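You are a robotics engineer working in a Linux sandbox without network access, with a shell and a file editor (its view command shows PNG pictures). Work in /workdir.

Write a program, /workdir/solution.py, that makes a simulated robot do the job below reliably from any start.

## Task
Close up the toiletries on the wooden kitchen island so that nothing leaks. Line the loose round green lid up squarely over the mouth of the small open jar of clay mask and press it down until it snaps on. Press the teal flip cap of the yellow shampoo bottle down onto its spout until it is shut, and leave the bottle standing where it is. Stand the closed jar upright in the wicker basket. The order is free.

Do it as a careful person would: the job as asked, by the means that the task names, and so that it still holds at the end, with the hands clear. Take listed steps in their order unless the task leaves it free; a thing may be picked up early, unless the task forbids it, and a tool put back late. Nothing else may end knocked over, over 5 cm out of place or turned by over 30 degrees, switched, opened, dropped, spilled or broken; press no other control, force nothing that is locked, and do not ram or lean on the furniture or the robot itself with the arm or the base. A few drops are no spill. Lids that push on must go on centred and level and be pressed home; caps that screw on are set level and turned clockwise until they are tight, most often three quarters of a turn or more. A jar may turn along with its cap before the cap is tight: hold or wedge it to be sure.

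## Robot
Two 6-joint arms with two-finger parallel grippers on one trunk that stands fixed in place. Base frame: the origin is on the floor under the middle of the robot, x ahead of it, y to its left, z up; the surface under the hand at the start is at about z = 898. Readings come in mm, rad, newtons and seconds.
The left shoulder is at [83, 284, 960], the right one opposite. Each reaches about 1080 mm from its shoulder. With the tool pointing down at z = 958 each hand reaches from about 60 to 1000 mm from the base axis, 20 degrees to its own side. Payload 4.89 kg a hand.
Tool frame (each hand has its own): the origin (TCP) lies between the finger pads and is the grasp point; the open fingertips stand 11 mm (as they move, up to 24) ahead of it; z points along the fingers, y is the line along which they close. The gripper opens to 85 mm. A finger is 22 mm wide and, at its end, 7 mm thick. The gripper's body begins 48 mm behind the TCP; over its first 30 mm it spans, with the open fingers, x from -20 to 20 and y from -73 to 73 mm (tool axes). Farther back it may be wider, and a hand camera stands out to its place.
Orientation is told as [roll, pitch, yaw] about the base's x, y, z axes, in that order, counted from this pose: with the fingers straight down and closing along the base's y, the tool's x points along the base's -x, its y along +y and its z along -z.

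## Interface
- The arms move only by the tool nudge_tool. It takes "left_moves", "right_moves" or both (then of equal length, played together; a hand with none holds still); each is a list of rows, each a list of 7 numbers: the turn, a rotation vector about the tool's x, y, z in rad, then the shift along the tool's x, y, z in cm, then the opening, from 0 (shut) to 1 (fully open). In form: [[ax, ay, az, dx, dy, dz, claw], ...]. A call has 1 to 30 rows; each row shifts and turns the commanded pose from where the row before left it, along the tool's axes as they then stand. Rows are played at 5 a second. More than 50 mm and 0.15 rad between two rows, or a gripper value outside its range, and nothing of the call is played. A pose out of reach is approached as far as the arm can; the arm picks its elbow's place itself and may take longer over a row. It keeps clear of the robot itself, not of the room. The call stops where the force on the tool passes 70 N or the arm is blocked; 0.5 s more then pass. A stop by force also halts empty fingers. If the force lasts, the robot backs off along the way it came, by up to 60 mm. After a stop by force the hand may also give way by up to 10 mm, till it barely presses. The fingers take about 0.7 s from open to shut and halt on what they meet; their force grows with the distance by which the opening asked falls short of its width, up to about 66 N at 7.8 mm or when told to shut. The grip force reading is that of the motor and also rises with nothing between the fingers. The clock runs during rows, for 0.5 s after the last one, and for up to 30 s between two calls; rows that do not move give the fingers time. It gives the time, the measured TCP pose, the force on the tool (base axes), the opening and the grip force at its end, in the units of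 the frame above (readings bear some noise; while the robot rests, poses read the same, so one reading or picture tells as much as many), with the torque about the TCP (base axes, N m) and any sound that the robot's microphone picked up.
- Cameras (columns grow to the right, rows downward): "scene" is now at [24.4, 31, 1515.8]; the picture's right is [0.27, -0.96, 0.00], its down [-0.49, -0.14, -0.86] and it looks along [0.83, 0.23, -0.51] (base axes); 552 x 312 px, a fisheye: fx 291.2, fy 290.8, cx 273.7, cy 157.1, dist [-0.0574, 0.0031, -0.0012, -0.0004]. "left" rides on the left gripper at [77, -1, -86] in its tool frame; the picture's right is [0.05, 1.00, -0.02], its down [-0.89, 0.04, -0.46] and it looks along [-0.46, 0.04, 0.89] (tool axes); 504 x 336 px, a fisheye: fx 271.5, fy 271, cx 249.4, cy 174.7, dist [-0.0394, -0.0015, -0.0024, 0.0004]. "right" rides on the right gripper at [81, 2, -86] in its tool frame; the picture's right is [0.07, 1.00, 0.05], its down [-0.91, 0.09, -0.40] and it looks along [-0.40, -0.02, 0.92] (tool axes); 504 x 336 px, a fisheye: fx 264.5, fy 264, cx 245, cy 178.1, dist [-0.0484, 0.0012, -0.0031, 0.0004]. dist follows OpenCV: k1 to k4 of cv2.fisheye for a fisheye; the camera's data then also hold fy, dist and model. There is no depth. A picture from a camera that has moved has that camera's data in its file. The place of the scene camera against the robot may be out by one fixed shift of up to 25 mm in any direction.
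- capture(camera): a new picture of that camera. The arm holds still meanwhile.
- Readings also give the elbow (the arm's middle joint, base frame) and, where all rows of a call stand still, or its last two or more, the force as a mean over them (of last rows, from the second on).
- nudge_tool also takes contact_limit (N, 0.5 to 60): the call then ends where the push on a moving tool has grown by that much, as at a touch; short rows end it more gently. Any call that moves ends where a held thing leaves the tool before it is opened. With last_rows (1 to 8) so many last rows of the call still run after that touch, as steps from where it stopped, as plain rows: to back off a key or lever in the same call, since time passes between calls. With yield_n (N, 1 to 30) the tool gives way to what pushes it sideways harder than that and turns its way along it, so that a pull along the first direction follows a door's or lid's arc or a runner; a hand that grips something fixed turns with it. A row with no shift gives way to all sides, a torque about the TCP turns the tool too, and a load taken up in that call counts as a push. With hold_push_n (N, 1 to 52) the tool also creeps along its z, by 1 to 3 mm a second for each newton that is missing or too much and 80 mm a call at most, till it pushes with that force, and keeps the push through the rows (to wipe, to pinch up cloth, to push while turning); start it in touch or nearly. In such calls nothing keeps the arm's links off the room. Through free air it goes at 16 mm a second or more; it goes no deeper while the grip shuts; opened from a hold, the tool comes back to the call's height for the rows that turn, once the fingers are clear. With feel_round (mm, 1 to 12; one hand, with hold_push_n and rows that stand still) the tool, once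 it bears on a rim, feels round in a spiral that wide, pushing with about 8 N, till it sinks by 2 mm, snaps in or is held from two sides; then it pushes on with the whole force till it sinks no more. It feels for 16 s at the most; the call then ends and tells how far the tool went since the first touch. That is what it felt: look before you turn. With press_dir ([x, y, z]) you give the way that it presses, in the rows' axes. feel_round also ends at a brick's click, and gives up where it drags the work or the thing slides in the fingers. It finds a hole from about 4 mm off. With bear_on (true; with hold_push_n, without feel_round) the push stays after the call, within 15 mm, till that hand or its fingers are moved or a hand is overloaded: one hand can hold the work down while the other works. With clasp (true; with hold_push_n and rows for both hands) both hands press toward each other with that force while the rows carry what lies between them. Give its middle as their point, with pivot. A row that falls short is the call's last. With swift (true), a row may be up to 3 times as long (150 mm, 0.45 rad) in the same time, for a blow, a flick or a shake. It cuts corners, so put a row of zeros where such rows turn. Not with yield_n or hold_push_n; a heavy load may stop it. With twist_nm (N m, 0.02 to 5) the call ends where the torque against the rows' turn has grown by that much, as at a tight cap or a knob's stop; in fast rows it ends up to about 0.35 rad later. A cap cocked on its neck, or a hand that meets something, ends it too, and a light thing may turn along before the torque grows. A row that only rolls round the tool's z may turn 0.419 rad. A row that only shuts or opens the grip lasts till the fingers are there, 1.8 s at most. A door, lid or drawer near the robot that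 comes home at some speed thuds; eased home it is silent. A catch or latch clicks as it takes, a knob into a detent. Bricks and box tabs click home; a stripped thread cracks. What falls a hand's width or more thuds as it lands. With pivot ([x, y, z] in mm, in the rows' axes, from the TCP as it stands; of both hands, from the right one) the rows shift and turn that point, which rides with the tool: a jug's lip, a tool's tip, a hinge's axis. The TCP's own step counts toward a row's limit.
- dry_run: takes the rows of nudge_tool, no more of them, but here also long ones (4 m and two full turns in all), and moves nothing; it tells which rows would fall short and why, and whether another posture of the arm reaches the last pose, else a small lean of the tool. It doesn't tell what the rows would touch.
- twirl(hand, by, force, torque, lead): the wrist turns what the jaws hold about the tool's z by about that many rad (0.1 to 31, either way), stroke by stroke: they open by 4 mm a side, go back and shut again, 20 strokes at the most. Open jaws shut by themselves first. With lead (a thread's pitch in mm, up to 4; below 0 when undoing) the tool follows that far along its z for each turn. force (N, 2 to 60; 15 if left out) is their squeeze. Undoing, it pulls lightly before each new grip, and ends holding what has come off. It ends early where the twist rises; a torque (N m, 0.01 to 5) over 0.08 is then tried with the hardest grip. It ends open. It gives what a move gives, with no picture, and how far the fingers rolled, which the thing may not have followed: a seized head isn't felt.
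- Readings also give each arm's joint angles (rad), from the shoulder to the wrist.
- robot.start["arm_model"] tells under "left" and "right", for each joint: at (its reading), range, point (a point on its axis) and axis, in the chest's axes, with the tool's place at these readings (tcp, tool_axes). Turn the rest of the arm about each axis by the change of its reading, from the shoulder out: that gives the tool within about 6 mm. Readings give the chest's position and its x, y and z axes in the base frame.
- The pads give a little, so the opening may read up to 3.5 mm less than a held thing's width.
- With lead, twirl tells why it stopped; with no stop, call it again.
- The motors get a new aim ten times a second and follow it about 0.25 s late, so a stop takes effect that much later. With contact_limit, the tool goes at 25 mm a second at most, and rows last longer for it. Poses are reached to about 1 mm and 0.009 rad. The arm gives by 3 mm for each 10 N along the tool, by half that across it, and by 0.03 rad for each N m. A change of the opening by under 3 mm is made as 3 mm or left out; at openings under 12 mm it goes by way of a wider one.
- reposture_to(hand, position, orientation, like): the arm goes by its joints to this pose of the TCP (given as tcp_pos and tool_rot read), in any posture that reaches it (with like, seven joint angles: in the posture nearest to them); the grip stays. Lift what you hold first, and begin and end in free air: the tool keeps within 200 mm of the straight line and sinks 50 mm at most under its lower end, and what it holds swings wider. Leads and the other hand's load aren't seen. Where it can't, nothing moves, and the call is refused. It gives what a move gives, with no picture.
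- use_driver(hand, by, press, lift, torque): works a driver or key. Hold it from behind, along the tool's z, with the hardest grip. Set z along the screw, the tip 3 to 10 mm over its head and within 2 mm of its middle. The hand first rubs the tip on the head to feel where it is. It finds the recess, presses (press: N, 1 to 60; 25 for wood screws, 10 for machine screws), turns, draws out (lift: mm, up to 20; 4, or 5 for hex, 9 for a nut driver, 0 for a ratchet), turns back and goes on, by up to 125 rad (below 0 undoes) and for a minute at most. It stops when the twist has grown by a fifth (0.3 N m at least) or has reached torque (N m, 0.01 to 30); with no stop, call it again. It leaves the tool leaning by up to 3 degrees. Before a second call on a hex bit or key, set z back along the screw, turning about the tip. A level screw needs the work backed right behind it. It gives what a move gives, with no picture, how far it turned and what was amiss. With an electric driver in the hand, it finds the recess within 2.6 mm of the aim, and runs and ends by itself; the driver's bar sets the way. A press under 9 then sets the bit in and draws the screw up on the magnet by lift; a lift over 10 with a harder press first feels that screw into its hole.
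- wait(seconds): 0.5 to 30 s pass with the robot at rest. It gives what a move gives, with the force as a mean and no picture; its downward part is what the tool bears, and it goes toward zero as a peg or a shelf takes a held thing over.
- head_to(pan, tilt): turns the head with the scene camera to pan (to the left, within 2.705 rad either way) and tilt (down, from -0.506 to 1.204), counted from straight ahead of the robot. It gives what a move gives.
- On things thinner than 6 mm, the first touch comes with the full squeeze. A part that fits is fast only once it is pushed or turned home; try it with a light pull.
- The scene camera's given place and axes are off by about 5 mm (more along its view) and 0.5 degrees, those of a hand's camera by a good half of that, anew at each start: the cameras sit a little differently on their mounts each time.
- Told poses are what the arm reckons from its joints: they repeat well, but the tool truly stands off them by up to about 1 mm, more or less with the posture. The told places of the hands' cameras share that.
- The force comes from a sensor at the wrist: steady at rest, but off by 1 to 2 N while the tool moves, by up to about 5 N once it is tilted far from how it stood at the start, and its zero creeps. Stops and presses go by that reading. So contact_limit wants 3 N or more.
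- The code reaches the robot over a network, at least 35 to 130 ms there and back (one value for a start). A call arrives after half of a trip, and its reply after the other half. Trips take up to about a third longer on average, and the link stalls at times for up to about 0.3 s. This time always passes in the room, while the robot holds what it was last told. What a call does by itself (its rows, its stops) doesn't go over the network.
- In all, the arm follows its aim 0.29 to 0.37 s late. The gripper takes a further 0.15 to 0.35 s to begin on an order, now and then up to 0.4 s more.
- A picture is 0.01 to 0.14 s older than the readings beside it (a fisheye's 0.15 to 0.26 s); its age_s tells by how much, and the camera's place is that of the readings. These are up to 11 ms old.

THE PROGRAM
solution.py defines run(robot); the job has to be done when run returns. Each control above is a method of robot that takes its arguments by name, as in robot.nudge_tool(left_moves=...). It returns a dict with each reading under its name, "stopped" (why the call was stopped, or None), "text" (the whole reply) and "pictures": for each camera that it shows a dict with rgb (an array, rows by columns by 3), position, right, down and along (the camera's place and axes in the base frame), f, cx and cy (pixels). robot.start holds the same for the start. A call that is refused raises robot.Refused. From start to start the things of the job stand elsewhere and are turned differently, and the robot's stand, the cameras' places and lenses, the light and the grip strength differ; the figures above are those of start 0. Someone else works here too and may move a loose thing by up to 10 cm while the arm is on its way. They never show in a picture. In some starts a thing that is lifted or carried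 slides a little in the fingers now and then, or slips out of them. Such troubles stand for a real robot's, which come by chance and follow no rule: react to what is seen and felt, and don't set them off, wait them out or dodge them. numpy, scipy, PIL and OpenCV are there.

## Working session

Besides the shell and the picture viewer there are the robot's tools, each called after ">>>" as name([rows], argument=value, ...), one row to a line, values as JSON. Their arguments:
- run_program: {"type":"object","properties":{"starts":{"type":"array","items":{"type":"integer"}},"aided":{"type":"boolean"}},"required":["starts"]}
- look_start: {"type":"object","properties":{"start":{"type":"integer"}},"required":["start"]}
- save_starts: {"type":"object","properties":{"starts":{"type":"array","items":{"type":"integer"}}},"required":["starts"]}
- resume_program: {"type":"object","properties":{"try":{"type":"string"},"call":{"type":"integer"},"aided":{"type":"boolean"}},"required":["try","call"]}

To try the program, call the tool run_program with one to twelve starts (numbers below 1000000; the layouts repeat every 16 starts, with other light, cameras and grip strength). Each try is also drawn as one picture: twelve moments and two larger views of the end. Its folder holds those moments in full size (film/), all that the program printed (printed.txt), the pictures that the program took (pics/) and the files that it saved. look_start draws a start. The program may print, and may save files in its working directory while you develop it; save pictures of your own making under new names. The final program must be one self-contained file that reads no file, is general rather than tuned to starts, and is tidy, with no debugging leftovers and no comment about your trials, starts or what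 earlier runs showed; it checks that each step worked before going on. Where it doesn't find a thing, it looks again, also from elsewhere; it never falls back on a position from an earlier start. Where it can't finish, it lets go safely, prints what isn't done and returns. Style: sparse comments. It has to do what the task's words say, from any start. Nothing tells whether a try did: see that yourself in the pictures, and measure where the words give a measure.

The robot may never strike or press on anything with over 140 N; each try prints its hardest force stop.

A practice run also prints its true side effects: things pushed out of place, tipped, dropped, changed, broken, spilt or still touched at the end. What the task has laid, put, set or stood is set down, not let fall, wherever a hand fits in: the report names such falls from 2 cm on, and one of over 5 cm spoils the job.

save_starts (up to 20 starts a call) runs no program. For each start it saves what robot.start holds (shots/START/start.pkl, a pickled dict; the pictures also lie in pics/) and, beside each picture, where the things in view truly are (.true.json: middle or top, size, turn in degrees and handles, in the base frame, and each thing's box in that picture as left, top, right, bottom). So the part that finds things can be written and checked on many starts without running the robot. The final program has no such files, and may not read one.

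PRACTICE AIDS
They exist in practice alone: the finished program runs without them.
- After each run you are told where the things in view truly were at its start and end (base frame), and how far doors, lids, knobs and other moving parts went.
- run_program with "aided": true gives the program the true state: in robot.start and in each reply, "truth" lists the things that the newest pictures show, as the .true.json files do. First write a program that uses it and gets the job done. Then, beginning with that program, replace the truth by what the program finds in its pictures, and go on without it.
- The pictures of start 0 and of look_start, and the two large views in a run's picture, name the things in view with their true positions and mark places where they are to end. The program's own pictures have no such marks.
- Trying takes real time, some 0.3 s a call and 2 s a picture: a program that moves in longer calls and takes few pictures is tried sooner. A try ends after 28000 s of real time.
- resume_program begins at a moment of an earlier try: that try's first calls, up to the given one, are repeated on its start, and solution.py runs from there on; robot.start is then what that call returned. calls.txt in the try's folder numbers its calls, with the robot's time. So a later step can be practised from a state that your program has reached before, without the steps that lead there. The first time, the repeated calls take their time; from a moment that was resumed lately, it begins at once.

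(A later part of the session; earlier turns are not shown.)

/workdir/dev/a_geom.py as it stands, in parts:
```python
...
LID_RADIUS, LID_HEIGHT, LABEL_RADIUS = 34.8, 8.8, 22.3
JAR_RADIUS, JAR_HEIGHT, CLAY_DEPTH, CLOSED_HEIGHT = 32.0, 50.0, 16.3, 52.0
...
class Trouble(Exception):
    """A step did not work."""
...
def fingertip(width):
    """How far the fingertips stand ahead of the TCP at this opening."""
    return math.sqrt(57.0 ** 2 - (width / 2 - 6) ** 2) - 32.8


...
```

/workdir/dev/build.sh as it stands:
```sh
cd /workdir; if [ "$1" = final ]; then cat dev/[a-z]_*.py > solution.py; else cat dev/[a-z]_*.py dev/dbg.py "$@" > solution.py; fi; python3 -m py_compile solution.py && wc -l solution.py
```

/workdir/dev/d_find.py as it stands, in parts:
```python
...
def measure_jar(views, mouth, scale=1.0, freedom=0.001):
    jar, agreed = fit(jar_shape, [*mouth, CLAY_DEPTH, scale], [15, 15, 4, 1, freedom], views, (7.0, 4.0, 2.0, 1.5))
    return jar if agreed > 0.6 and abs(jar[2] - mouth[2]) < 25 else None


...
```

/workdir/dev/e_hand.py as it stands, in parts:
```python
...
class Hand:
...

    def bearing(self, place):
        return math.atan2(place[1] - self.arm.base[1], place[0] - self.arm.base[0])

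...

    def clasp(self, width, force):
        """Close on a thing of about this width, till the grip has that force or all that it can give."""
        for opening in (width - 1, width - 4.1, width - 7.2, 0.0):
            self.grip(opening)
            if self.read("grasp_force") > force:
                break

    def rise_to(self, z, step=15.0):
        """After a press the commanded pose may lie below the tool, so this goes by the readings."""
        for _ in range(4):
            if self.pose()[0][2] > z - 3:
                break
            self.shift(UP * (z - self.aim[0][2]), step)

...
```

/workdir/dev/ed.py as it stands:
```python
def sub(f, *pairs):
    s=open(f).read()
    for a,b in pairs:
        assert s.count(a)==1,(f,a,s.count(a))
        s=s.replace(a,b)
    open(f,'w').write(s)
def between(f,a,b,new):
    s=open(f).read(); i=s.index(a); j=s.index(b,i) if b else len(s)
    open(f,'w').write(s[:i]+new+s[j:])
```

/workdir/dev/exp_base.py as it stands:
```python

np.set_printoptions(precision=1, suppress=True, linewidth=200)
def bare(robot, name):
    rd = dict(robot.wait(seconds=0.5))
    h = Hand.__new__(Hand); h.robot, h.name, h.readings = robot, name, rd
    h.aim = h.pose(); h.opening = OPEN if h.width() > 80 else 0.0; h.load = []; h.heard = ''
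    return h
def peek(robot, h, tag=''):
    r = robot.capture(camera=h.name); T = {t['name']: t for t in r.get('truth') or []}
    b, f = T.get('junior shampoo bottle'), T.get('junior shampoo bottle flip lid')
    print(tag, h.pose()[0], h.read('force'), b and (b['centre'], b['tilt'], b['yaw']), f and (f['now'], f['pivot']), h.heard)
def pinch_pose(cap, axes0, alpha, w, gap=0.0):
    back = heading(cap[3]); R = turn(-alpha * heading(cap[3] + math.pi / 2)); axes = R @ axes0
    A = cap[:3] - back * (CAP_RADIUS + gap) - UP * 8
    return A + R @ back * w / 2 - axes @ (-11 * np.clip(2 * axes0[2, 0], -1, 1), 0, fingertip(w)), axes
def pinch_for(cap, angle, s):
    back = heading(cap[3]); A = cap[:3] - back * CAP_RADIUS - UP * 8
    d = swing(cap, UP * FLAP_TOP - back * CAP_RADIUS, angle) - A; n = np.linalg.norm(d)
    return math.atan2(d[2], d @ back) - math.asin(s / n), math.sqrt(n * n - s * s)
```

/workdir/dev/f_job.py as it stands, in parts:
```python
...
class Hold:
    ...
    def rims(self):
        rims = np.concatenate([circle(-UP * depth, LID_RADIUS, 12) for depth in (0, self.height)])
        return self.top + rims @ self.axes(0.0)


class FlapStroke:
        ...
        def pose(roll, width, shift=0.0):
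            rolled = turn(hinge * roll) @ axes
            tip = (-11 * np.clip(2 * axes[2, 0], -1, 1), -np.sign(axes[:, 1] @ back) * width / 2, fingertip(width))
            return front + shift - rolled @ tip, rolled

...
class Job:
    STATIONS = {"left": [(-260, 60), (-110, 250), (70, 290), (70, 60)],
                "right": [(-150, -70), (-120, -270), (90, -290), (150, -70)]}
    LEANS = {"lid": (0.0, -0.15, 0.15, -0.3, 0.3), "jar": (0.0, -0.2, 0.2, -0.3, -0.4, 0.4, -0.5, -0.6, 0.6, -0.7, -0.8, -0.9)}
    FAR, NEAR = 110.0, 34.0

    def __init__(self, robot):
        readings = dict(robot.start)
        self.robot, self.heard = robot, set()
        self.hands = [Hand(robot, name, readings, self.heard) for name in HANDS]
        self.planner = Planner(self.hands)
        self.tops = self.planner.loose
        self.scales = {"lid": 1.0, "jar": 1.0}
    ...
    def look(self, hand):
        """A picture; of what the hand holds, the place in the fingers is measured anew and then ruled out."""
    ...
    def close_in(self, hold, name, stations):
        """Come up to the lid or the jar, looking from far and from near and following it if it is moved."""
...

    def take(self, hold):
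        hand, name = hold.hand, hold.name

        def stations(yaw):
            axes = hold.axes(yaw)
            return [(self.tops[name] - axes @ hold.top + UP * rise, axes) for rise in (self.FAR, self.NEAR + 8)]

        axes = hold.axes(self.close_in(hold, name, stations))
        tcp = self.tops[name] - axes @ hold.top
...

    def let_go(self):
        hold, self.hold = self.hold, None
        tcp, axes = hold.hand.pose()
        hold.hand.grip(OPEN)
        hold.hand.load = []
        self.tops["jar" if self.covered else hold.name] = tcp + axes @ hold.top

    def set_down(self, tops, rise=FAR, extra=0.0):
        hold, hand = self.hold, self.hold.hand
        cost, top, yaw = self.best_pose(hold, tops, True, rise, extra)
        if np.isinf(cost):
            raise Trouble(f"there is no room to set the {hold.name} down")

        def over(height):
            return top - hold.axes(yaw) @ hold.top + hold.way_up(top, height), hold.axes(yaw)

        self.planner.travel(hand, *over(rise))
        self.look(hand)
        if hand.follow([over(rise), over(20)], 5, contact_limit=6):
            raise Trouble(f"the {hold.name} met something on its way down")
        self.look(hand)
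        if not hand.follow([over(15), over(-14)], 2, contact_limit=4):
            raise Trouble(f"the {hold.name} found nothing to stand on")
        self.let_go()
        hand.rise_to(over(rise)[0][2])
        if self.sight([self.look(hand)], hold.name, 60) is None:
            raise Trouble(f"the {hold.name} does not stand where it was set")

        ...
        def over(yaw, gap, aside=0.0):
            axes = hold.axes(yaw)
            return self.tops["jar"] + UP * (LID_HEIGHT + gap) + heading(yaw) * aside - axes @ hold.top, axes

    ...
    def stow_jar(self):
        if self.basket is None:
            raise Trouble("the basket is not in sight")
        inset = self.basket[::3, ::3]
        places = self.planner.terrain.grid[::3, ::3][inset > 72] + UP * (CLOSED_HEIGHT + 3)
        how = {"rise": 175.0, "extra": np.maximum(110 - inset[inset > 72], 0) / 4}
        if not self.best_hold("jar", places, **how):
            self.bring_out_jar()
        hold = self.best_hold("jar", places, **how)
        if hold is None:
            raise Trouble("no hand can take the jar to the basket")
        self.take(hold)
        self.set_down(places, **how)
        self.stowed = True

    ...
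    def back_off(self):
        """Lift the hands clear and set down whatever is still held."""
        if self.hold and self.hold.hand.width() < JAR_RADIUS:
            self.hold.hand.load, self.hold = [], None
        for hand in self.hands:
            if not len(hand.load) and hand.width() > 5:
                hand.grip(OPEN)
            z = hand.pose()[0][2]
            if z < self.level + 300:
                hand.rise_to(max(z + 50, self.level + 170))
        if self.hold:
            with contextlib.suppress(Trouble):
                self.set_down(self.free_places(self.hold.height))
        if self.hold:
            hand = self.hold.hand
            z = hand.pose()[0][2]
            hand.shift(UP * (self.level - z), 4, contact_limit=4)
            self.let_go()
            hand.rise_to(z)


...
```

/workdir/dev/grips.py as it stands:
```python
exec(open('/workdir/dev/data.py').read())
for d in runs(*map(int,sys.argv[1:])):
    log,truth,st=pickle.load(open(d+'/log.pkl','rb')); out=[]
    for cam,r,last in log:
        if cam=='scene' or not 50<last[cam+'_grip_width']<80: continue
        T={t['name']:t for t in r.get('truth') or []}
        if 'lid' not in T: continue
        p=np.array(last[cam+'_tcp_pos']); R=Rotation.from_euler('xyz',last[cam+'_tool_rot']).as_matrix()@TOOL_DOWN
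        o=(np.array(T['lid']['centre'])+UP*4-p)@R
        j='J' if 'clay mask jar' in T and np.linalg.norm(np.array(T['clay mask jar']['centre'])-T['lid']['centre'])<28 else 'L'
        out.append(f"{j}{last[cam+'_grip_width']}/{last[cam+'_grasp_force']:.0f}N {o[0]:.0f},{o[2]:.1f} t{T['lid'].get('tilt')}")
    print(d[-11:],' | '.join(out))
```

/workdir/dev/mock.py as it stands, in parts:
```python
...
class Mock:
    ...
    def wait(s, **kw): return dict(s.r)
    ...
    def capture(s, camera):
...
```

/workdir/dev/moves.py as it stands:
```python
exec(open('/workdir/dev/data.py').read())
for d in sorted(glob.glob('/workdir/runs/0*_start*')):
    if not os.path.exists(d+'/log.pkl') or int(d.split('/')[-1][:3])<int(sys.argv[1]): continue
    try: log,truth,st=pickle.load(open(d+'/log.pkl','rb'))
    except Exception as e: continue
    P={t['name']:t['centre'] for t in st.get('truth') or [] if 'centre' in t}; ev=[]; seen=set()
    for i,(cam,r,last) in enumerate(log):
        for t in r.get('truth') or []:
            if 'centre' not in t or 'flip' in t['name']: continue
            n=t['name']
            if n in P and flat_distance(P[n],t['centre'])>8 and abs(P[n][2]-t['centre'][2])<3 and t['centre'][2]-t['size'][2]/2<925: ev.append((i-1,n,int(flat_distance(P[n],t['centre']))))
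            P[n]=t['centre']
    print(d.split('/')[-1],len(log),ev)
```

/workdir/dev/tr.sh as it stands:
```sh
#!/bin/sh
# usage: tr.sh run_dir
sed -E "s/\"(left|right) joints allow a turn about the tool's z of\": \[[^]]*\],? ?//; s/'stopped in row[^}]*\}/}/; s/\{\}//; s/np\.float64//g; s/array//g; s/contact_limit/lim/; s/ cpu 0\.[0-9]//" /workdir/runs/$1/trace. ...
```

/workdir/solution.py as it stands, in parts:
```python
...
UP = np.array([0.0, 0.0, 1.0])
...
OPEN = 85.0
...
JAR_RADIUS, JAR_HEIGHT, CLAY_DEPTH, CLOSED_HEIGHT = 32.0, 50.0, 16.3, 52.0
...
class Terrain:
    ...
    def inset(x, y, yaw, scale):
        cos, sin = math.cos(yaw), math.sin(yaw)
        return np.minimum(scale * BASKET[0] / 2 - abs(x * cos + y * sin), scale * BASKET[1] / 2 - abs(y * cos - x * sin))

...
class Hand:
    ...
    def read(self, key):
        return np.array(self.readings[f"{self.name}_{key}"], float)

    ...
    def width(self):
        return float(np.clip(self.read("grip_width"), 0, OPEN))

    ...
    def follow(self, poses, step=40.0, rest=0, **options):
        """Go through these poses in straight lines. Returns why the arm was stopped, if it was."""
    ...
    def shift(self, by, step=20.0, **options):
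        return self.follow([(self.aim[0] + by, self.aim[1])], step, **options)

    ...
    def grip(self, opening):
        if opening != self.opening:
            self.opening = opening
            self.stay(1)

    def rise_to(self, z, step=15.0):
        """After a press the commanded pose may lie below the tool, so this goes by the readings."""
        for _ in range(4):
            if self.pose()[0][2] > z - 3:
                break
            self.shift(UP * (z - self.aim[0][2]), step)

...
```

```bash
cd /workdir && cat > /tmp/e.py <<'E'
exec(open('/workdir/dev/ed.py').read())
J='/workdir/dev/f_job.py'
sub(J,('''        hand.rise_to(over(rise)[0][2])
''','''        hand.follow([over(30), over(rise)], 15)
'''),
('''        inset = self.basket[::3, ::3]
        places = self.planner.terrain.grid[::3, ::3][inset > 72] + UP * (CLOSED_HEIGHT + 3)
        how = {"rise": 175.0, "extra": np.maximum(110 - inset[inset > 72], 0) / 4}''','''        inset = self.basket[::2, ::2]
        places = self.planner.terrain.grid[::2, ::2][inset > 68] + UP * (CLOSED_HEIGHT + 3)
        how = {"rise": 175.0, "extra": np.maximum(110 - inset[inset > 68], 0) / 4}'''))
E
python3 /tmp/e.py; sed -i "s/h.heard = ''/h.heard = set()/" dev/exp_base.py; cat > dev/x2.py <<'E'
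def run(robot):
    h = bare(robot, 'left')
    def peek(tag):
        h.readings.update(robot.wait(seconds=1.5))
        r = robot.capture(camera='left'); T = {t['name']: t for t in r.get('truth') or []}
        print(tag, h.pose()[0], h.read('force')[2], h.width(), h.read('grasp_force'), T['lid']['centre'], round(h.pose()[0][2] - T['lid']['centre'][2] - 4, 1))
    z = h.aim[0].copy()
    for opening, dz in ((68.6, 0), (65.5, 0), (0.0, 0), (68.6, -1), (0.0, -1)):
        h.follow([(z + UP * dz, h.aim[1])])
        h.grip(opening); peek(f'grip {opening} {dz}')
        h.shift(UP * 12, 12)
        for i in range(3): peek(' ')
        h.shift(-UP * 14, 2, contact_limit=4); h.grip(OPEN)
E
cat dev/[a-z]_*.py dev/exp_base.py dev/x2.py > solution.py
```

```text
(no output)
```

>>> resume_program(try="018_start35", call=265, aided=true)

```text
start 35: the program ran to its end; ended at 532 s after 66 calls; force stops 0; side effects: the hand isn't clear of cream jar/cap; picture: runs/019_start35/film.png
truly, at the start (base frame, mm): clay mask jar middle [815.0, 282.0, 919.0], turned 177.0 degrees; junior shampoo bottle flip lid middle [968.0, 288.0, 1104.0], turned to 129.7 degrees (shut 0.0, open 150.0); lid middle [570.0, -45.0, 899.0], turned -47.0 degrees
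truly, at the end (base frame, mm): clay mask jar middle [815.0, 282.0, 919.0], turned 177.0 degrees; junior shampoo bottle flip lid middle [941.0, 263.0, 1095.0], turned to 0.0 degrees (shut 0.0, open 150.0); lid middle [569.0, -46.0, 899.0], turned -49.0 degrees; right island basket middle [590.0, -59.0, 691.0], slid to 0.0 (shut 0.0, open 240.0); peach soda can middle [695.0, -324.0, 956.0], turned -32.0 degrees; left island basket middle [806.0, 137.0, 691.0], slid to 0.0 (shut 0.0, open 240.0)
truly, parts that move: junior shampoo bottle flip lid turns from 0 (shut) to 150 (open) degrees: 129.7 at the start, 0 to 129.7 on the way, 0 at the end; left island basket slides from 0 (shut) to 240 (open) mm: 0 at the start, 0 to 0 on the way, 0 at the end; right island basket slides from 0 (shut) to 240 (open) mm: 0 at the start, 0 to 0 on the way, 0 at the end
grip 68.6 0 [568.5 -45.1 912.7] -0.2 70.7 23.6 [569.0, -46.0, 899.0] 9.7
  [568.4 -45.  924.8] -0.3 70.7 24.2 [569.0, -46.0, 912.0] 8.8
  [568.4 -45.  924.8] -0.1 70.7 23.8 [569.0, -45.0, 912.0] 8.8
  [568.4 -45.  924.8] -0.1 70.7 23.7 [569.0, -45.0, 912.0] 8.8
grip 65.5 0 [568.8 -44.3 912.7] 0.5 70.4 53.0 [570.0, -46.0, 899.0] 9.7
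  [568.7 -44.4 924.7] -0.1 70.4 53.1 [570.0, -46.0, 911.0] 9.7
  [568.7 -44.4 924.7] 0.1 70.4 53.7 [570.0, -46.0, 911.0] 9.7
  [568.7 -44.4 924.7] -0.3 70.4 53.4 [570.0, -46.0, 911.0] 9.7
grip 0.0 0 [568.8 -45.7 913. ] 0.4 70.4 89.0 [569.0, -46.0, 899.0] 10.0
  [568.9 -45.7 924.4] -0.6 70.4 89.5 [569.0, -46.0, 911.0] 9.4
  [568.9 -45.7 924.4] -0.3 70.4 89.1 [569.0, -46.0, 911.0] 9.4
  [568.9 -45.7 924.4] -0.7 70.4 89.0 [569.0, -46.0, 911.0] 9.4
grip 68.6 -1 [568.5 -45.1 911.4] 0.2 70.4 25.5 [569.0, -46.0, 899.0] 8.4
  [568.7 -45.1 923.1] 0.3 70.4 25.1 [569.0, -46.0, 911.0] 8.1
  [568.7 -45.1 923.1] 0.1 70.4 25.6 [569.0, -46.0, 911.0] 8.1
  [568.7 -45.1 923.1] 0.1 70.4 25.2 [569.0, -46.0, 911.0] 8.1
grip 0.0 -1 [568.5 -45.1 911.6] 0.5 70.4 88.6 [569.0, -46.0, 899.0] 8.6
  [568.6 -45.2 923.5] -0.2 70.4 89.0 [569.0, -46.0, 911.0] 8.5
  [568.6 -45.2 923.5] -0.5 70.4 89.1 [569.0, -46.0, 911.0] 8.5
  [568.6 -45.2 923.5] -0.5 70.4 88.7 [569.0, -46.0, 911.0] 8.5
```

```bash
cd /workdir && cat > dev/x2.py <<'E'
def run(robot):
    h = bare(robot, 'left')
    def peek(tag):
        h.readings.update(robot.wait(seconds=0.5))
        r = robot.capture(camera='left'); T = {t['name']: t for t in r.get('truth') or []}
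        L = T.get('lid')
        print(tag, h.readings['clock'], h.pose()[0], h.width(), h.read('grasp_force'), L and (L['centre'], L['tilt'], round(h.pose()[0][2] - L['centre'][2] - 4, 1)))
    h.shift(-UP)
    h.grip(68.6)
    print(h.shift(UP * 110, 12)); peek('up')
    for i in range(4):
        print(h.shift(np.array([40., 50, 10]), 25)); peek('on')
    print(h.readings['text'])
E
cat dev/[a-z]_*.py dev/exp_base.py dev/x2.py > solution.py
```

```text
(no output)
```

>>> resume_program(try="018_start35", call=265, aided=true)

```text
start 35: the program ran to its end; ended at 466 s after 18 calls; force stops 0; side effects: none; picture: runs/020_start35/film.png
truly, at the start (base frame, mm): clay mask jar middle [815.0, 282.0, 919.0], turned 177.0 degrees; junior shampoo bottle flip lid middle [968.0, 288.0, 1104.0], turned to 129.7 degrees (shut 0.0, open 150.0); lid middle [570.0, -45.0, 899.0], turned -47.0 degrees
truly, at the end (base frame, mm): clay mask jar middle [815.0, 282.0, 919.0], turned 177.0 degrees; junior shampoo bottle middle [941.0, 263.0, 992.0], turned -48.0 degrees; lid middle [570.0, -44.0, 899.0], turned -50.0 degrees; left island basket middle [806.0, 137.0, 691.0], slid to 0.0 (shut 0.0, open 240.0)
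truly, parts that move: junior shampoo bottle flip lid turns from 0 (shut) to 150 (open) degrees: 129.7 at the start, 0 to 129.7 on the way, 0 at the end; right island basket slides from 0 (shut) to 240 (open) mm: 0 at the start, 0 to 0 on the way, 0 at the end; left island basket slides from 0 (shut) to 240 (open) mm: 0 at the start, 0 to 0 on the way, 0 at the end
stopped in row 10 (left hand): the held thing left the tool; the commanded pose is now the measured one
up 456.1 [ 568.3  -45.2 1022.2] 67.7 0.1 ([570.0, -44.0, 899.0], 0, np.float64(119.2))
None
on 458.6 [ 608.6    4.6 1032. ] 67.7 0.1 ([570.0, -44.0, 899.0], 0, np.float64(129.0))
None
on 461.1 [ 648.3   54.3 1042.3] 67.7 0.0 ([570.0, -44.0, 899.0], 0, np.float64(139.3))
None
on 463.6 [ 688.8  104.7 1052.6] 67.7 0.1 ([570.0, -44.0, 899.0], 0, np.float64(149.6))
None
on 466.2 [ 728.4  154.5 1062.4] 67.7 0.0 ([570.0, -44.0, 899.0], 0, np.float64(159.4))
clock: 466.2
left_tcp_pos: [728.4, 154.5, 1062.4]
left_tool_rot: [0.002, 0.0, 2.096]
left_force: [-0.3, -0.9, -0.2]
left_mean force: [-0.32, -0.57, -0.35]
left_ft_torque: [0.13, -0.05, 0.02]
left_grip_width: 67.7
left_grasp_force: 0.0
left_joint angles: [0.19, 0.532, 0.0, 1.094, 1.625, 1.571, 2.286]
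left_elbow: [270.1, 372.0, 1325.9]
right_tcp_pos: [330.0, -519.4, 1340.3]
right_tool_rot: [0.001, -0.002, -3.037]
right_force: [0.2, 0.1, 0.0]
right_mean force: [0.23, 0.03, 0.05]
right_ft_torque: [0.01, 0.04, -0.01]
right_grip_width: 85.2
right_grasp_force: 0.0
right_joint angles: [-0.834, -0.393, 0.0, 1.337, 0.944, 1.574, 2.203]
right_elbow: [-43.9, -294.8, 1352.9]
chest position: [-0.2, -0.1, 959.9]
chest axes: [[1.0, 0.0, 0.0], [0.0, 1.0, 0.0], [0.0, 0.0, 1.0]]
head pan, tilt: [0.0, 0.649]
```

```bash
cd /workdir && cat > /tmp/e.py <<'E'
exec(open('/workdir/dev/ed.py').read())
between('/workdir/dev/e_hand.py','    def clasp(','    def rise_to(','')
J='/workdir/dev/f_job.py'
between(J,'    def take(self, hold):','    def let_go(','''    def grasp(self, hold):
        hand, name = hold.hand, hold.name

        def stations(yaw):
            axes = hold.axes(yaw)
            return [(self.tops[name] - axes @ hold.top + UP * rise, axes) for rise in (self.FAR, self.NEAR)]

        axes = hold.axes(self.close_in(hold, name, stations))
        tcp = self.tops[name] - axes @ hold.top
        if name == "lid" and self.tops[name][2] < self.level + 30:
            # The open fingers feel for the surface, then rise by what they grow in shutting.
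            growth = (fingertip(2 * LID_RADIUS) - fingertip(OPEN) + 1) * UP
            touched = hand.follow([(tcp + UP * 20, axes), (tcp - growth - UP * 8, axes)], 2, contact_limit=4)
            if not touched or hand.pose()[0][2] > (tcp - growth)[2] + 5:
                raise Trouble("the fingers did not come down beside the lid")
            hand.shift(growth)
        elif hand.follow([(tcp + UP * 30, axes), (tcp, axes)], 3, contact_limit=4):
            raise Trouble(f"the fingers did not come down beside the {name}")
        hand.grip(0.0 if name == "lid" or self.covered else 2 * JAR_RADIUS * self.scales["jar"] - 5)
        if not hand.grips():
            raise Trouble(f"the fingers missed the {name}")
        hold.top = (self.tops.pop(name) - hand.pose()[0]) @ axes * (1, 0, 1)
        self.hold, hand.load = hold, hold.rims()

    def take(self, plan):
        """Lift the lid or the jar; if it is seen to have slid in the fingers, put it back and take it anew."""
        hand, name = plan.hand, plan.name
        for _ in range(5):
            hold = copy.copy(plan)
            self.grasp(hold)
            tcp, axes = hand.pose()
            top = hold.top
            if hand.shift(UP * self.FAR, 12):
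                raise Trouble(f"the {name} did not come up")
            view = self.look(hand)
            if self.covered and measure_jar([view], tcp + axes @ top - UP * (CLOSED_HEIGHT - JAR_HEIGHT)) is not None:
                self.tops["jar"], self.covered, self.snapped = tcp + axes @ top, False, False
                hold.name, hold.height = "lid", LID_HEIGHT
                raise Trouble("the lid came off the jar")
            if np.linalg.norm(hold.top - top) < (2.5 if name == "lid" else 6):
                return
            if not hand.follow([(tcp + UP * 22, axes)], 15):
                hand.follow([(tcp, axes)], 2, contact_limit=4)
            if not hand.grips():
                raise Trouble(f"the {name} slipped out of the fingers")
            self.let_go()
            hand.rise_to(tcp[2] + self.FAR)
        raise Trouble(f"the {name} keeps sliding in the fingers")

''')
sub(J,("FAR, NEAR = 110.0, 34.0","FAR, NEAR = 110.0, 42.0"),
("if self.hold and self.hold.hand.width() < JAR_RADIUS:","if self.hold and not self.hold.hand.grips():"))
sub('/workdir/dev/e_hand.py',('''    def bearing(self''','''    def grips(self):
        """Whether the fingers press on something as wide as the lid or the jar."""
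        return 1.8 * JAR_RADIUS < self.width() < 2.2 * LID_RADIUS and self.read("grasp_force") > 3

    def bearing(self'''))
E
python3 /tmp/e.py; sh dev/build.sh; mkdir -p bak/v021; cp dev/[a-z]_*.py bak/v021; grep -n NEAR dev/f_job.py
```

```text
1489 solution.py
67:    FAR, NEAR = 110.0, 42.0
259:            return [(self.tops[name] - axes @ hold.top + UP * rise, axes) for rise in (self.FAR, self.NEAR)]
```

>>> run_program(starts=[35,42,32,40,41,43,44,48,49,50,52,63], aided=true)

```text
start 35: the program ran to its end; ended at 514 s after 266 calls; force stops 0; side effects: none; picture: runs/021_start35/film.png
truly, at the start (base frame, mm): clay mask jar middle [815.0, 282.0, 919.0], turned 177.0 degrees; junior shampoo bottle flip lid middle [968.0, 288.0, 1104.0], turned to 129.7 degrees (shut 0.0, open 150.0); lid middle [570.0, -45.0, 899.0], turned -47.0 degrees
truly, at the end (base frame, mm): clay mask jar middle [984.0, -176.0, 925.0], turned -172.0 degrees; junior shampoo bottle flip lid middle [941.0, 263.0, 1095.0], turned to -0.0 degrees (shut 0.0, open 150.0)
truly, parts that move: junior shampoo bottle flip lid turns from 0 (shut) to 150 (open) degrees: 129.7 at the start, -0 to 129.7 on the way, -0 at the end; left island basket slides from 0 (shut) to 240 (open) mm: 0 at the start, 0 to 0 on the way, 0 at the end; right island basket slides from 0 (shut) to 240 (open) mm: 0 at the start, 0 to 0 on the way, 0 at the end
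Trouble in trying to snap the lid on the jar: the arm was stopped on its way: stopped in row 7 (left hand): the held thing left the tool; the commanded pose is now the measured one
Done.

start 42: the program ran to its end; ended at 360 s after 167 calls; force stops 0; side effects: none; picture: runs/021_start42/film.png
truly, at the start (base frame, mm): clay mask jar middle [624.0, -181.0, 921.0], turned 176.0 degrees; junior shampoo bottle flip lid middle [947.0, 61.0, 1112.0], turned to 103.3 degrees (shut 0.0, open 150.0); cart basket top [1020.0, -274.0, 902.0], turned 49.0 degrees; lid middle [602.0, -45.0, 901.0], turned -54.0 degrees
truly, at the end (base frame, mm): clay mask jar middle [968.0, -240.0, 927.0], turned -158.0 degrees; junior shampoo bottle flip lid middle [924.0, 42.0, 1097.0], turned to -0.0 degrees (shut 0.0, open 150.0)
truly, parts that move: junior shampoo bottle flip lid turns from 0 (shut) to 150 (open) degrees: 103.3 at the start, -0 to 103.3 on the way, -0 at the end; left island basket slides from 0 (shut) to 240 (open) mm: 0 at the start, 0 to 0 on the way, 0 at the end; right island basket slides from 0 (shut) to 240 (open) mm: 0 at the start, 0 to 0 on the way, 0 at the end
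Done.

start 32: the program ran to its end; ended at 620 s after 353 calls; force stops 0; side effects: none; picture: runs/021_start32/film.png
truly, at the start (base frame, mm): clay mask jar middle [736.0, 425.0, 922.0], turned -27.0 degrees; junior shampoo bottle flip lid middle [875.0, 423.0, 1112.0], turned to 110.0 degrees (shut 0.0, open 150.0); lid middle [540.0, 51.0, 903.0], turned -35.0 degrees
truly, at the end (base frame, mm): clay mask jar middle [903.0, 80.0, 928.0], turned 34.0 degrees; junior shampoo bottle flip lid middle [855.0, 398.0, 1098.0], turned to -0.0 degrees (shut 0.0, open 150.0); cart basket top [870.0, 35.0, 904.0], turned -26.0 degrees
truly, parts that move: junior shampoo bottle flip lid turns from 0 (shut) to 150 (open) degrees: 110 at the start, -0 to 110 on the way, -0 at the end; left island basket slides from 0 (shut) to 240 (open) mm: 0 at the start, 0 to 0 on the way, 0 at the end; right island basket slides from 0 (shut) to 240 (open) mm: 0 at the start, 0 to 0 on the way, 0 at the end
Trouble in trying to shut the flip cap: the shampoo bottle is no longer where it was
Trouble in trying to shut the flip cap: the shampoo bottle is no longer where it was
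Trouble in trying to snap the lid on the jar: the lid did not come up
Done.

start 40: the program ran to its end; ended at 328 s after 187 calls; force stops 0; side effects: none; picture: runs/021_start40/film.png
truly, at the start (base frame, mm): clay mask jar middle [681.0, -222.0, 924.0], turned 177.0 degrees; junior shampoo bottle flip lid middle [875.0, -32.0, 1108.0], turned to 132.7 degrees (shut 0.0, open 150.0); cart basket top [866.0, -376.0, 905.0], turned -48.0 degrees; lid middle [535.0, -172.0, 904.0], turned -52.0 degrees
truly, at the end (base frame, mm): clay mask jar middle [857.0, -400.0, 930.0], turned 147.0 degrees; junior shampoo bottle flip lid middle [845.0, -55.0, 1100.0], turned to -0.0 degrees (shut 0.0, open 150.0); cart basket top [866.0, -376.0, 905.0], turned -48.0 degrees
truly, parts that move: junior shampoo bottle flip lid turns from 0 (shut) to 150 (open) degrees: 132.7 at the start, -0 to 132.7 on the way, -0 at the end; left island basket slides from 0 (shut) to 240 (open) mm: 0 at the start, 0 to 0 on the way, 0 at the end; right island basket slides from 0 (shut) to 240 (open) mm: 0 at the start, 0 to 0 on the way, 0 at the end
Done.

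start 41: the program ran to its end; ended at 320 s after 169 calls; force stops 0; side effects: none; picture: runs/021_start41/film.png
truly, at the start (base frame, mm): clay mask jar middle [685.0, 128.0, 932.0], turned -59.0 degrees; junior shampoo bottle flip lid middle [894.0, 74.0, 1118.0], turned to 124.3 degrees (shut 0.0, open 150.0)
truly, at the end (base frame, mm): clay mask jar middle [984.0, -207.0, 938.0], turned -149.0 degrees; junior shampoo bottle flip lid middle [869.0, 48.0, 1107.0], turned to -0.0 degrees (shut 0.0, open 150.0)
truly, parts that move: junior shampoo bottle flip lid turns from 0 (shut) to 150 (open) degrees: 124.3 at the start, -0 to 124.3 on the way, -0 at the end; left island basket slides from 0 (shut) to 240 (open) mm: 0 at the start, 0 to 0 on the way, 0 at the end; right island basket slides from 0 (shut) to 240 (open) mm: 0 at the start, 0 to 0 on the way, 0 at the end
Done.

start 43: the program ran to its end; ended at 316 s after 170 calls; force stops 0; side effects: none; picture: runs/021_start43/film.png
truly, at the start (base frame, mm): clay mask jar middle [535.0, 273.0, 917.0], turned 82.0 degrees; junior shampoo bottle flip lid middle [679.0, 414.0, 1101.0], turned to 131.4 degrees (shut 0.0, open 150.0); cart basket top [767.0, -72.0, 898.0], turned 76.0 degrees; lid middle [544.0, 86.0, 897.0], turned -33.0 degrees
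truly, at the end (base frame, mm): clay mask jar middle [728.0, -65.0, 923.0], turned 19.0 degrees; junior shampoo bottle flip lid middle [656.0, 384.0, 1092.0], turned to -0.0 degrees (shut 0.0, open 150.0)
truly, parts that move: junior shampoo bottle flip lid turns from 0 (shut) to 150 (open) degrees: 131.4 at the start, -0 to 131.4 on the way, -0 at the end; left island basket slides from 0 (shut) to 240 (open) mm: 0 at the start, 0 to 0 on the way, 0 at the end; right island basket slides from 0 (shut) to 240 (open) mm: 0 at the start, 0 to 0 on the way, 0 at the end
Done.

start 44: the program ran to its end; ended at 314 s after 161 calls; force stops 0; side effects: none; picture: runs/021_start44/film.png
truly, at the start (base frame, mm): clay mask jar middle [600.0, 64.0, 928.0], turned -166.0 degrees; junior shampoo bottle flip lid middle [787.0, 264.0, 1118.0], turned to 105.8 degrees (shut 0.0, open 150.0); cart basket top [989.0, -55.0, 909.0], turned 123.0 degrees; mug middle [641.0, 218.0, 950.0], turned -68.0 degrees; lid middle [523.0, -13.0, 908.0], turned -39.0 degrees; brown sugar canister middle [655.0, -216.0, 988.0], turned -86.0 degrees; junior shampoo bottle middle [767.0, 241.0, 1000.0], turned -42.0 degrees
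truly, at the end (base frame, mm): clay mask jar middle [952.0, -80.0, 933.0], turned -121.0 degrees; junior shampoo bottle flip lid middle [767.0, 241.0, 1103.0], turned to -0.0 degrees (shut 0.0, open 150.0)
truly, parts that move: junior shampoo bottle flip lid turns from 0 (shut) to 150 (open) degrees: 105.8 at the start, -0 to 105.8 on the way, -0 at the end; left island basket slides from 0 (shut) to 240 (open) mm: 0 at the start, 0 to 0 on the way, 0 at the end; right island basket slides from 0 (shut) to 240 (open) mm: 0 at the start, 0 to 0 on the way, 0 at the end
Done.

start 48: the program ran to its end; ended at 310 s after 169 calls; force stops 0; side effects: none; picture: runs/021_start48/film.png
truly, at the start (base frame, mm): clay mask jar middle [735.0, 426.0, 922.0], turned -27.0 degrees; junior shampoo bottle flip lid middle [875.0, 423.0, 1112.0], turned to 110.0 degrees (shut 0.0, open 150.0); lid middle [540.0, 51.0, 903.0], turned -35.0 degrees
truly, at the end (base frame, mm): clay mask jar middle [903.0, 79.0, 928.0], turned 33.0 degrees; junior shampoo bottle flip lid middle [855.0, 398.0, 1098.0], turned to -0.0 degrees (shut 0.0, open 150.0); cart basket top [870.0, 35.0, 904.0], turned -26.0 degrees
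truly, parts that move: junior shampoo bottle flip lid turns from 0 (shut) to 150 (open) degrees: 110 at the start, -0 to 110 on the way, -0 at the end; left island basket slides from 0 (shut) to 240 (open) mm: 0 at the start, 0 to 0 on the way, 0 at the end; right island basket slides from 0 (shut) to 240 (open) mm: 0 at the start, 0 to 0 on the way, 0 at the end
Done.

start 49: the program ran to its end; ended at 330 s after 182 calls; force stops 0; side effects: none; picture: runs/021_start49/film.png
truly, at the start (base frame, mm): clay mask jar middle [581.0, -213.0, 931.0], turned 61.0 degrees; junior shampoo bottle flip lid middle [910.0, 16.0, 1116.0], turned to 129.9 degrees (shut 0.0, open 150.0); cart basket top [842.0, -405.0, 912.0], turned -148.0 degrees; lid middle [567.0, -104.0, 911.0], turned -49.0 degrees
truly, at the end (base frame, mm): clay mask jar middle [823.0, -385.0, 937.0], turned 46.0 degrees; junior shampoo bottle flip lid middle [883.0, -9.0, 1107.0], turned to -0.0 degrees (shut 0.0, open 150.0); cart basket top [842.0, -405.0, 912.0], turned -148.0 degrees
truly, parts that move: junior shampoo bottle flip lid turns from 0 (shut) to 150 (open) degrees: 129.9 at the start, -0 to 129.9 on the way, -0 at the end; left island basket slides from 0 (shut) to 240 (open) mm: 0 at the start, 0 to 0 on the way, 0 at the end; right island basket slides from 0 (shut) to 240 (open) mm: 0 at the start, 0 to 0 on the way, 0 at the end
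Done.

start 50: the program ran to its end; ended at 309 s after 168 calls; force stops 0; side effects: none; picture: runs/021_start50/film.png
truly, at the start (base frame, mm): clay mask jar middle [720.0, 40.0, 932.0], turned 52.0 degrees; junior shampoo bottle flip lid middle [965.0, 238.0, 1122.0], turned to 106.6 degrees (shut 0.0, open 150.0); cart basket top [930.0, -261.0, 913.0], turned -142.0 degrees
truly, at the end (base frame, mm): clay mask jar middle [872.0, -241.0, 938.0], turned 37.0 degrees; junior shampoo bottle flip lid middle [942.0, 219.0, 1107.0], turned to -0.0 degrees (shut 0.0, open 150.0)
truly, parts that move: junior shampoo bottle flip lid turns from 0 (shut) to 150 (open) degrees: 106.6 at the start, -0 to 106.6 on the way, -0 at the end; left island basket slides from 0 (shut) to 240 (open) mm: 0 at the start, 0 to 0 on the way, 0 at the end; right island basket slides from 0 (shut) to 240 (open) mm: 0 at the start, 0 to 0 on the way, 0 at the end
Done.

start 52: the program ran to its end; ended at 304 s after 172 calls; force stops 0; side effects: none; picture: runs/021_start52/film.png
truly, at the start (base frame, mm): clay mask jar middle [653.0, -119.0, 917.0], turned -74.0 degrees; junior shampoo bottle flip lid middle [856.0, 63.0, 1101.0], turned to 131.2 degrees (shut 0.0, open 150.0); cart basket top [912.0, -259.0, 899.0], turned 120.0 degrees
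truly, at the end (base frame, mm): clay mask jar middle [872.0, -288.0, 923.0], turned -134.0 degrees; junior shampoo bottle flip lid middle [827.0, 39.0, 1093.0], turned to -0.0 degrees (shut 0.0, open 150.0); cart basket top [912.0, -259.0, 899.0], turned 120.0 degrees
truly, parts that move: junior shampoo bottle flip lid turns from 0 (shut) to 150 (open) degrees: 131.2 at the start, -0 to 131.2 on the way, -0 at the end; left island basket slides from 0 (shut) to 240 (open) mm: 0 at the start, 0 to 0 on the way, 0 at the end; right island basket slides from 0 (shut) to 240 (open) mm: 0 at the start, 0 to 0 on the way, 0 at the end
Done.

start 63: the program ran to its end; ended at 325 s after 183 calls; force stops 0; side effects: none; picture: runs/021_start63/film.png
truly, at the start (base frame, mm): clay mask jar middle [525.0, 93.0, 932.0], turned 58.0 degrees; junior shampoo bottle flip lid middle [782.0, 293.0, 1113.0], turned to 138.9 degrees (shut 0.0, open 150.0); lid middle [590.0, -14.0, 912.0], turned -44.0 degrees
truly, at the end (base frame, mm): junior shampoo bottle flip lid middle [756.0, 264.0, 1107.0], turned to -0.0 degrees (shut 0.0, open 150.0); cart basket top [977.0, 58.0, 913.0], turned -90.0 degrees
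truly, parts that move: junior shampoo bottle flip lid turns from 0 (shut) to 150 (open) degrees: 138.9 at the start, -0 to 138.9 on the way, -0 at the end; left island basket slides from 0 (shut) to 240 (open) mm: 0 at the start, 0 to 0 on the way, 0 at the end; right island basket slides from 0 (shut) to 240 (open) mm: 0 at the start, 0 to 0 on the way, 0 at the end
Done.
```

```bash
cd /workdir && cat > dev/held.sh <<'E'
#!/bin/sh
sh /workdir/dev/tr.sh $1 | awk '/>> shut_cap/{on=1} on' | sed -E 's/ bot\[.*//; s/ flap\[.*//; s/stopped in //; s/ \((left|right) hand\)//; s/9999+[0-9]*//;s/0000+[0-9]*//' | awk '/>> back_off/{print;skip=1} /take_stock/{skip=0} !skip' | grep -v -E 'look None|best_hold|>> sight' | cut -c1-150
E
cat > dev/flap.sh <<'E'
#!/bin/sh
sh /workdir/dev/tr.sh $1 | awk '/ pic /{t=$NF; p=$3} /recheck_cap \(|view_cap/{match($0,/\), \(\[[^]]*\]/); printf "%s%s:%s%s ", ($2=="view_cap"?"V":""), p, t, substr($0,RSTART+4,RLENGTH-4)} /recheck_cap None/{printf "%s:NONE ",p} />> begin/{printf "| B%s ", substr($3,3,1)} /shut_cap/{printf " %s\n", $1}' | sed 's/\[ *[-0-9.]* *, */=/g; s/\]//g'
E
sh dev/held.sh 021_start35 | head -52; sh dev/flap.sh 021_start32; sh dev/held.sh 021_start32 | head -16;  python3 dev/grips.py 21; python3 dev/moves.py 18 | grep -v '\[\]'
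```

```text
  >> shut_cap None cpu 10.8
121 t206 l 13  [ 568.1  -42.7 1018.2] F [ 0.   0.1 -0.7] w 85.2 0  
123 pic 32 lid[570.0, -45.0, 899.0] t0 jar[815.0, 282.0, 919.0] t0
124 t211 l 13 {'lim': 8} [569.9 -44.3 953.2] F [0.3 0.3 0. ] w 85.2 0  
126 pic 33 lid[570.0, -45.0, 899.0] t0 jar[815.0, 282.0, 919.0] t0
127 t218 l 30 {'lim': 4} [569.5 -44.5 905.5] F [ 0.6 -0.2  0.5] w 85.2 1  row 27: touch
128 t219 l 1  [569.3 -44.7 911.5] F [ 0.4  0.1 -0.4] w 85.2 0  
129 t221 l 1  [569.3 -44.8 911.9] F [ 0.5  0.  -0.4] w 70.7 88  
130 t224 l 10  [ 569.3  -44.9 1022.3] F [ 0.3  0.2 -1.2] w 70.4 76  
132 pic 34 lid[570.0, -45.0, 1003.0] t0 jar[815.0, 282.0, 919.0] t0
  >> look (([ 0.2, -0. , 16.2]), ([  0.9,   0.1, -57.3]), ([ 569.5,  -45.2, 1005.9]))
133 t227 l 6  [569.8 -44.8 934.1] F [ 0.2 -0.2  0.2] w 70.4 76  
134 t230 l 12 {'lim': 4} [570.  -45.  918.8] F [ 0.3 -0.1  0.7] w 70.4 76  row 11: touch
135 t232 l 1  [570.  -45.  918.9] F [0.2 0.1 0. ] w 85.2 0  
136 t234 l 7  [ 569.7  -44.6 1021.9] F [ 0.1 -0.5 -0.3] w 85.2 0  
137 t235 l 1  [ 569.6  -44.6 1020.7] F [ 0.3 -0.2 -0.1] w 85.2 0  
139 pic 35 lid[570.0, -45.0, 899.0] t0 jar[815.0, 282.0, 919.0] t0
140 t240 l 14 {'lim': 8} [569.4 -44.7 952.2] F [0.3 0.3 0.3] w 85.2 0  
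142 pic 36 lid[570.0, -45.0, 899.0] t0 jar[815.0, 282.0, 919.0] t0
143 t247 l 29 {'lim': 4} [569.8 -44.7 905.7] F [0.7 0.  0.5] w 85.2 0  row 28: touch
144 t248 l 1  [569.1 -44.7 911.7] F [ 0.2 -0.1 -0.4] w 85.2 0  
145 t251 l 1  [569.2 -44.7 912. ] F [ 0.3  0.1 -0.5] w 70.4 88  
146 t253 l 10  [ 569.5  -44.3 1022.1] F [ 0.5 -0.1 -0.6] w 70.4 88  
148 pic 37 lid[570.0, -46.0, 1009.0] t0 jar[815.0, 282.0, 919.0] t0
  >> look (([1. , 0.1, 9. ]), ([  0.9,   0. , -57.3]), ([ 569.9,  -45.2, 1012.8]))
  >> take None cpu 1.1
149 t257 l 22  [ 680.9   39.3 1057.8] F [-0.5 -0.5 -0.1] w 26.0 2 {'heard': 'thud'} row 7: the held thing left the tool
  !! put_lid_on the arm was stopped on its way: row 7: the held thing left the tool; the commanded pose is now the measured one
  !! close_jar the arm was stopped on its way: row 7: the held thing left the tool; the commanded pose is now the measured one
150 t259 l 1  [ 681.    39.5 1057.8] F [-0.1 -0.6  0.1] w 85.2 0  
151 t260 l 4  [ 680.7   39.5 1107.5] F [ 0.4  0.  -0.4] w 84.8 0  
  >> back_off None
  >> take_stock (898.3, {'jar': ([814. , 282.8, 946.7]), 'lid': ([604.7,   7.7, 901.2])}, [([ 939.8,  252.8, 1092.8])]) cpu 6.0
  >> survey None cpu 12.0
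203 t343 r 22  [ 329.6 -519.9 1339.4] F [0.4 0.1 0.2] w 85.2 0  
204 t349 l 23  [ 605.3    7.7 1019.7] F [-0.1 -0.5 -0.3] w 85.2 0  
206 pic 54 lid[607.0, 5.0, 899.0] t0 jar[815.0, 282.0, 919.0] t0
207 t354 l 14 {'lim': 8} [606.1   6.  952.8] F [ 0.4 -0.4 -0.1] w 84.8 0  
209 pic 55 lid[607.0, 5.0, 899.0] t0 jar[815.0, 282.0, 919.0] t0
210 t361 l 29 {'lim': 4} [606.6   5.6 905.8] F [0.2 0.1 0.8] w 85.2 0  row 28: touch
211 t362 l 1  [606.5   5.7 911.9] F [-0.1 -0.1  0. ] w 85.2 0  
212 t364 l 1  [606.5   5.6 912.3] F [-0.1 -0.1  0.1] w 70.7 89  
213 t367 l 10  [ 606.4    5.7 1022.3] F [ 0.3  0.1 -0.7] w 70.7 89  
215 pic 56 lid[606.0, 5.0, 1009.0] t0 jar[815.0, 282.0, 919.0] t0
  >> look (([0.1, 0. , 8.8]), ([  0.5,  -0. , -57.3]), ([ 606.6,    5.7, 1013.3]))
  >> take None cpu 1.0
216 t374 l 23  [ 859.4  271.  1073.9] F [ 0.  -0.2  0.1] w 70.7 89  
218 pic 57 lid[860.0, 271.0, 1061.0] t0 jar[815.0, 282.0, 919.0] t0
  >> look (([-0. ,  0.2,  8.5]), ([  0.5,  -0. , -57.3]), ([ 859.7,  271.2, 1064.9]))
219 t380 l 19 {'lim': 8} [850.6 272.8 982.2] F [ 0.1 -0.6  0.3] w 70.4 89  
221 pic 58 lid[851.0, 273.0, 968.0] t0 jar[815.0, 282.0, 919.0] t0
  >> look (([0.1, 0.3, 9.9]), ([  0.6,   0. , -57.3]), ([850.4, 273.1, 972.5]))
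V17:t110.0=110.3 | Bl 18:t110.0=106.3 19:t110.0=107.3 20:NONE  !!
V38:t110.0=110.4 | Bl 39:t110.0=106.4 40:t110.0=109.6 41:t110.0=108.9 42:t91.2=89.3 | Bl 43:t91.2=90.1 44:t91.2=90.2 45:t91.2=90.1 46:NONE  !!
V64:t18.8=19.2 | Bl 65:t18.8=19.2 66:t-0.0=0.   >>
| Bl   >> shut_cap None cpu 4.0
232 t395 l 14  [ 541.5   51.3 1021.1] F [-0.1 -0.4  0. ] w 85.3 0  
234 pic 67 lid[540.0, 51.0, 903.0] t0 jar[736.0, 425.0, 922.0] t0
235 t400 l 14 {'lim': 8} [540.6  51.3 955.7] F [-0.1 -0.7  0.5] w 85.3 0  
237 pic 68 lid[540.0, 51.0, 903.0] t0 jar[736.0, 425.0, 922.0] t0
238 t407 l 29 {'lim': 4} [541.   51.4 908.3] F [ 0.1 -0.4  1.6] w 85.3 0  row 28: touch
239 t408 l 1  [540.8  51.5 914.6] F [-0.1 -0.6  0.1] w 85.3 0  
240 t410 l 1  [540.9  51.4 915. ] F [ 0.  -0.8  0.3] w 71.6 82  
241 t412 l 10  [540.   51.5 975.3] F [-0.1 -0.2  0.4] w 54.3 2  row 6: the held thing left the tool
  !! take the lid did not come up
  !! put_lid_on the lid did not come up
  !! close_jar the lid did not come up
242 t414 l 1  [540.   51.6 975.7] F [ 0.1 -0.3  0.7] w 85.3 0  
243 t416 l 7  [ 539.9   51.5 1069.5] F [ 0.  -0.6  0.3] w 85.3 0  
  >> back_off None
  >> take_stock (900.0, {'jar': ([736.1, 426.3, 948.6]), 'lid': ([538.9,  54.9, 904.5])}, [([ 853.7,  397.8, 1094.5])]) cpu 5.9
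021_start32 L71.3/80N -0,8.2 t0 | L70.5/79N -0,10.3 t0 | L70.5/79N -1,10.2 t0 | J70.5/81N -3,-3.2 t0 | J70.5/81N -4,-2.8 t1 | J70.5/81N -3,-3.1 t1
021_start35 L70.4/76N 0,15.1 t0 | L70.4/88N 2,8.8 t0 | L70.7/89N -1,9.1 t0 | L70.7/89N -0,8.4 t0 | L70.4/88N -0,10.4 t0 | J71.6/90N 4,-0.7 t0 | J71.6/90N 4,-0.7 t0 | J71.6/89N 4,-1.3 t1
021_start40 L71.2/70N -0,9.6 t0 | L71.2/71N -0,9.4 t0 | L71.2/70N -0,9.6 t0 | J71.2/71N -1,-0.2 t0 | J71.2/71N -0,-0.5 t1 | J71.2/71N -1,-0.4 t0
021_start41 L71.6/74N 0,7.9 t0 | L71.6/74N 0,8.5 t1 | L71.6/74N -0,8.2 t1 | J70.5/74N 1,-1.8 t0 | J70.5/74N 1,-2.8 t0 | J70.5/74N 1,-1.8 t1
021_start42 L72.0/61N 2,9.7 t0 | L72.0/61N 1,9.6 t0 | L72.0/61N 2,9.6 t0 | J70.5/62N 1,-2.7 t0 | J70.5/62N 1,-2.3 t1 | J70.5/62N 1,-2.8 t1
021_start43 L71.7/53N -0,10.0 t0 | L71.7/53N 0,10.2 t0 | L71.7/53N 0,10.2 t0 | J71.7/53N -1,-1.8 t0 | J71.7/53N -1,-2.5 t0 | J71.7/52N -1,-2.4 t0
021_start44 L72.0/24N -1,8.5 t0 | L72.0/24N -1,8.7 t0 | L72.0/24N -1,8.7 t0 | J70.8/24N 2,-2.3 t0 | J70.8/24N 2,-2.3 t0 | J70.8/23N 2,-2.5 t1
021_start48 L70.8/35N -0,8.6 t0 | L70.8/34N -1,8.0 t0 | L70.8/35N -0,8.0 t0 | J70.5/35N -4,-2.9 t0 | J70.5/35N -4,-2.7 t1 | J70.5/35N -4,-2.7 t1
021_start49 L71.5/40N 0,9.4 t0 | L71.5/41N -0,9.4 t0 | L71.5/41N 0,9.4 t0 | J71.5/41N 0,-2.7 t0 | J71.5/41N 1,-2.9 t1 | J71.5/41N 1,-2.9 t1
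021_start50 L71.3/48N -2,9.2 t0 | L71.3/48N -2,9.1 t0 | L71.3/48N -1,8.9 t0 | J71.3/49N -2,-1.9 t0 | J71.3/48N -2,-1.6 t0 | J71.3/48N -1,-2.6 t0
021_start52 L72.0/34N 0,9.5 t0 | L72.0/34N -0,9.5 t1 | L72.0/34N 1,8.7 t1 | J71.5/34N -0,-0.0 t0 | J71.5/34N -0,-0.5 t1 | J71.5/33N -1,0.3 t1
021_start63 L72.0/80N -0,9.1 t0 | L72.0/80N -0,8.8 t0 | L72.0/80N -0,9.0 t0 | J71.6/80N 1,-4.3 t0 | J71.6/81N 2,-3.6 t0 | J71.6/81N 1,-4.0 t0
```

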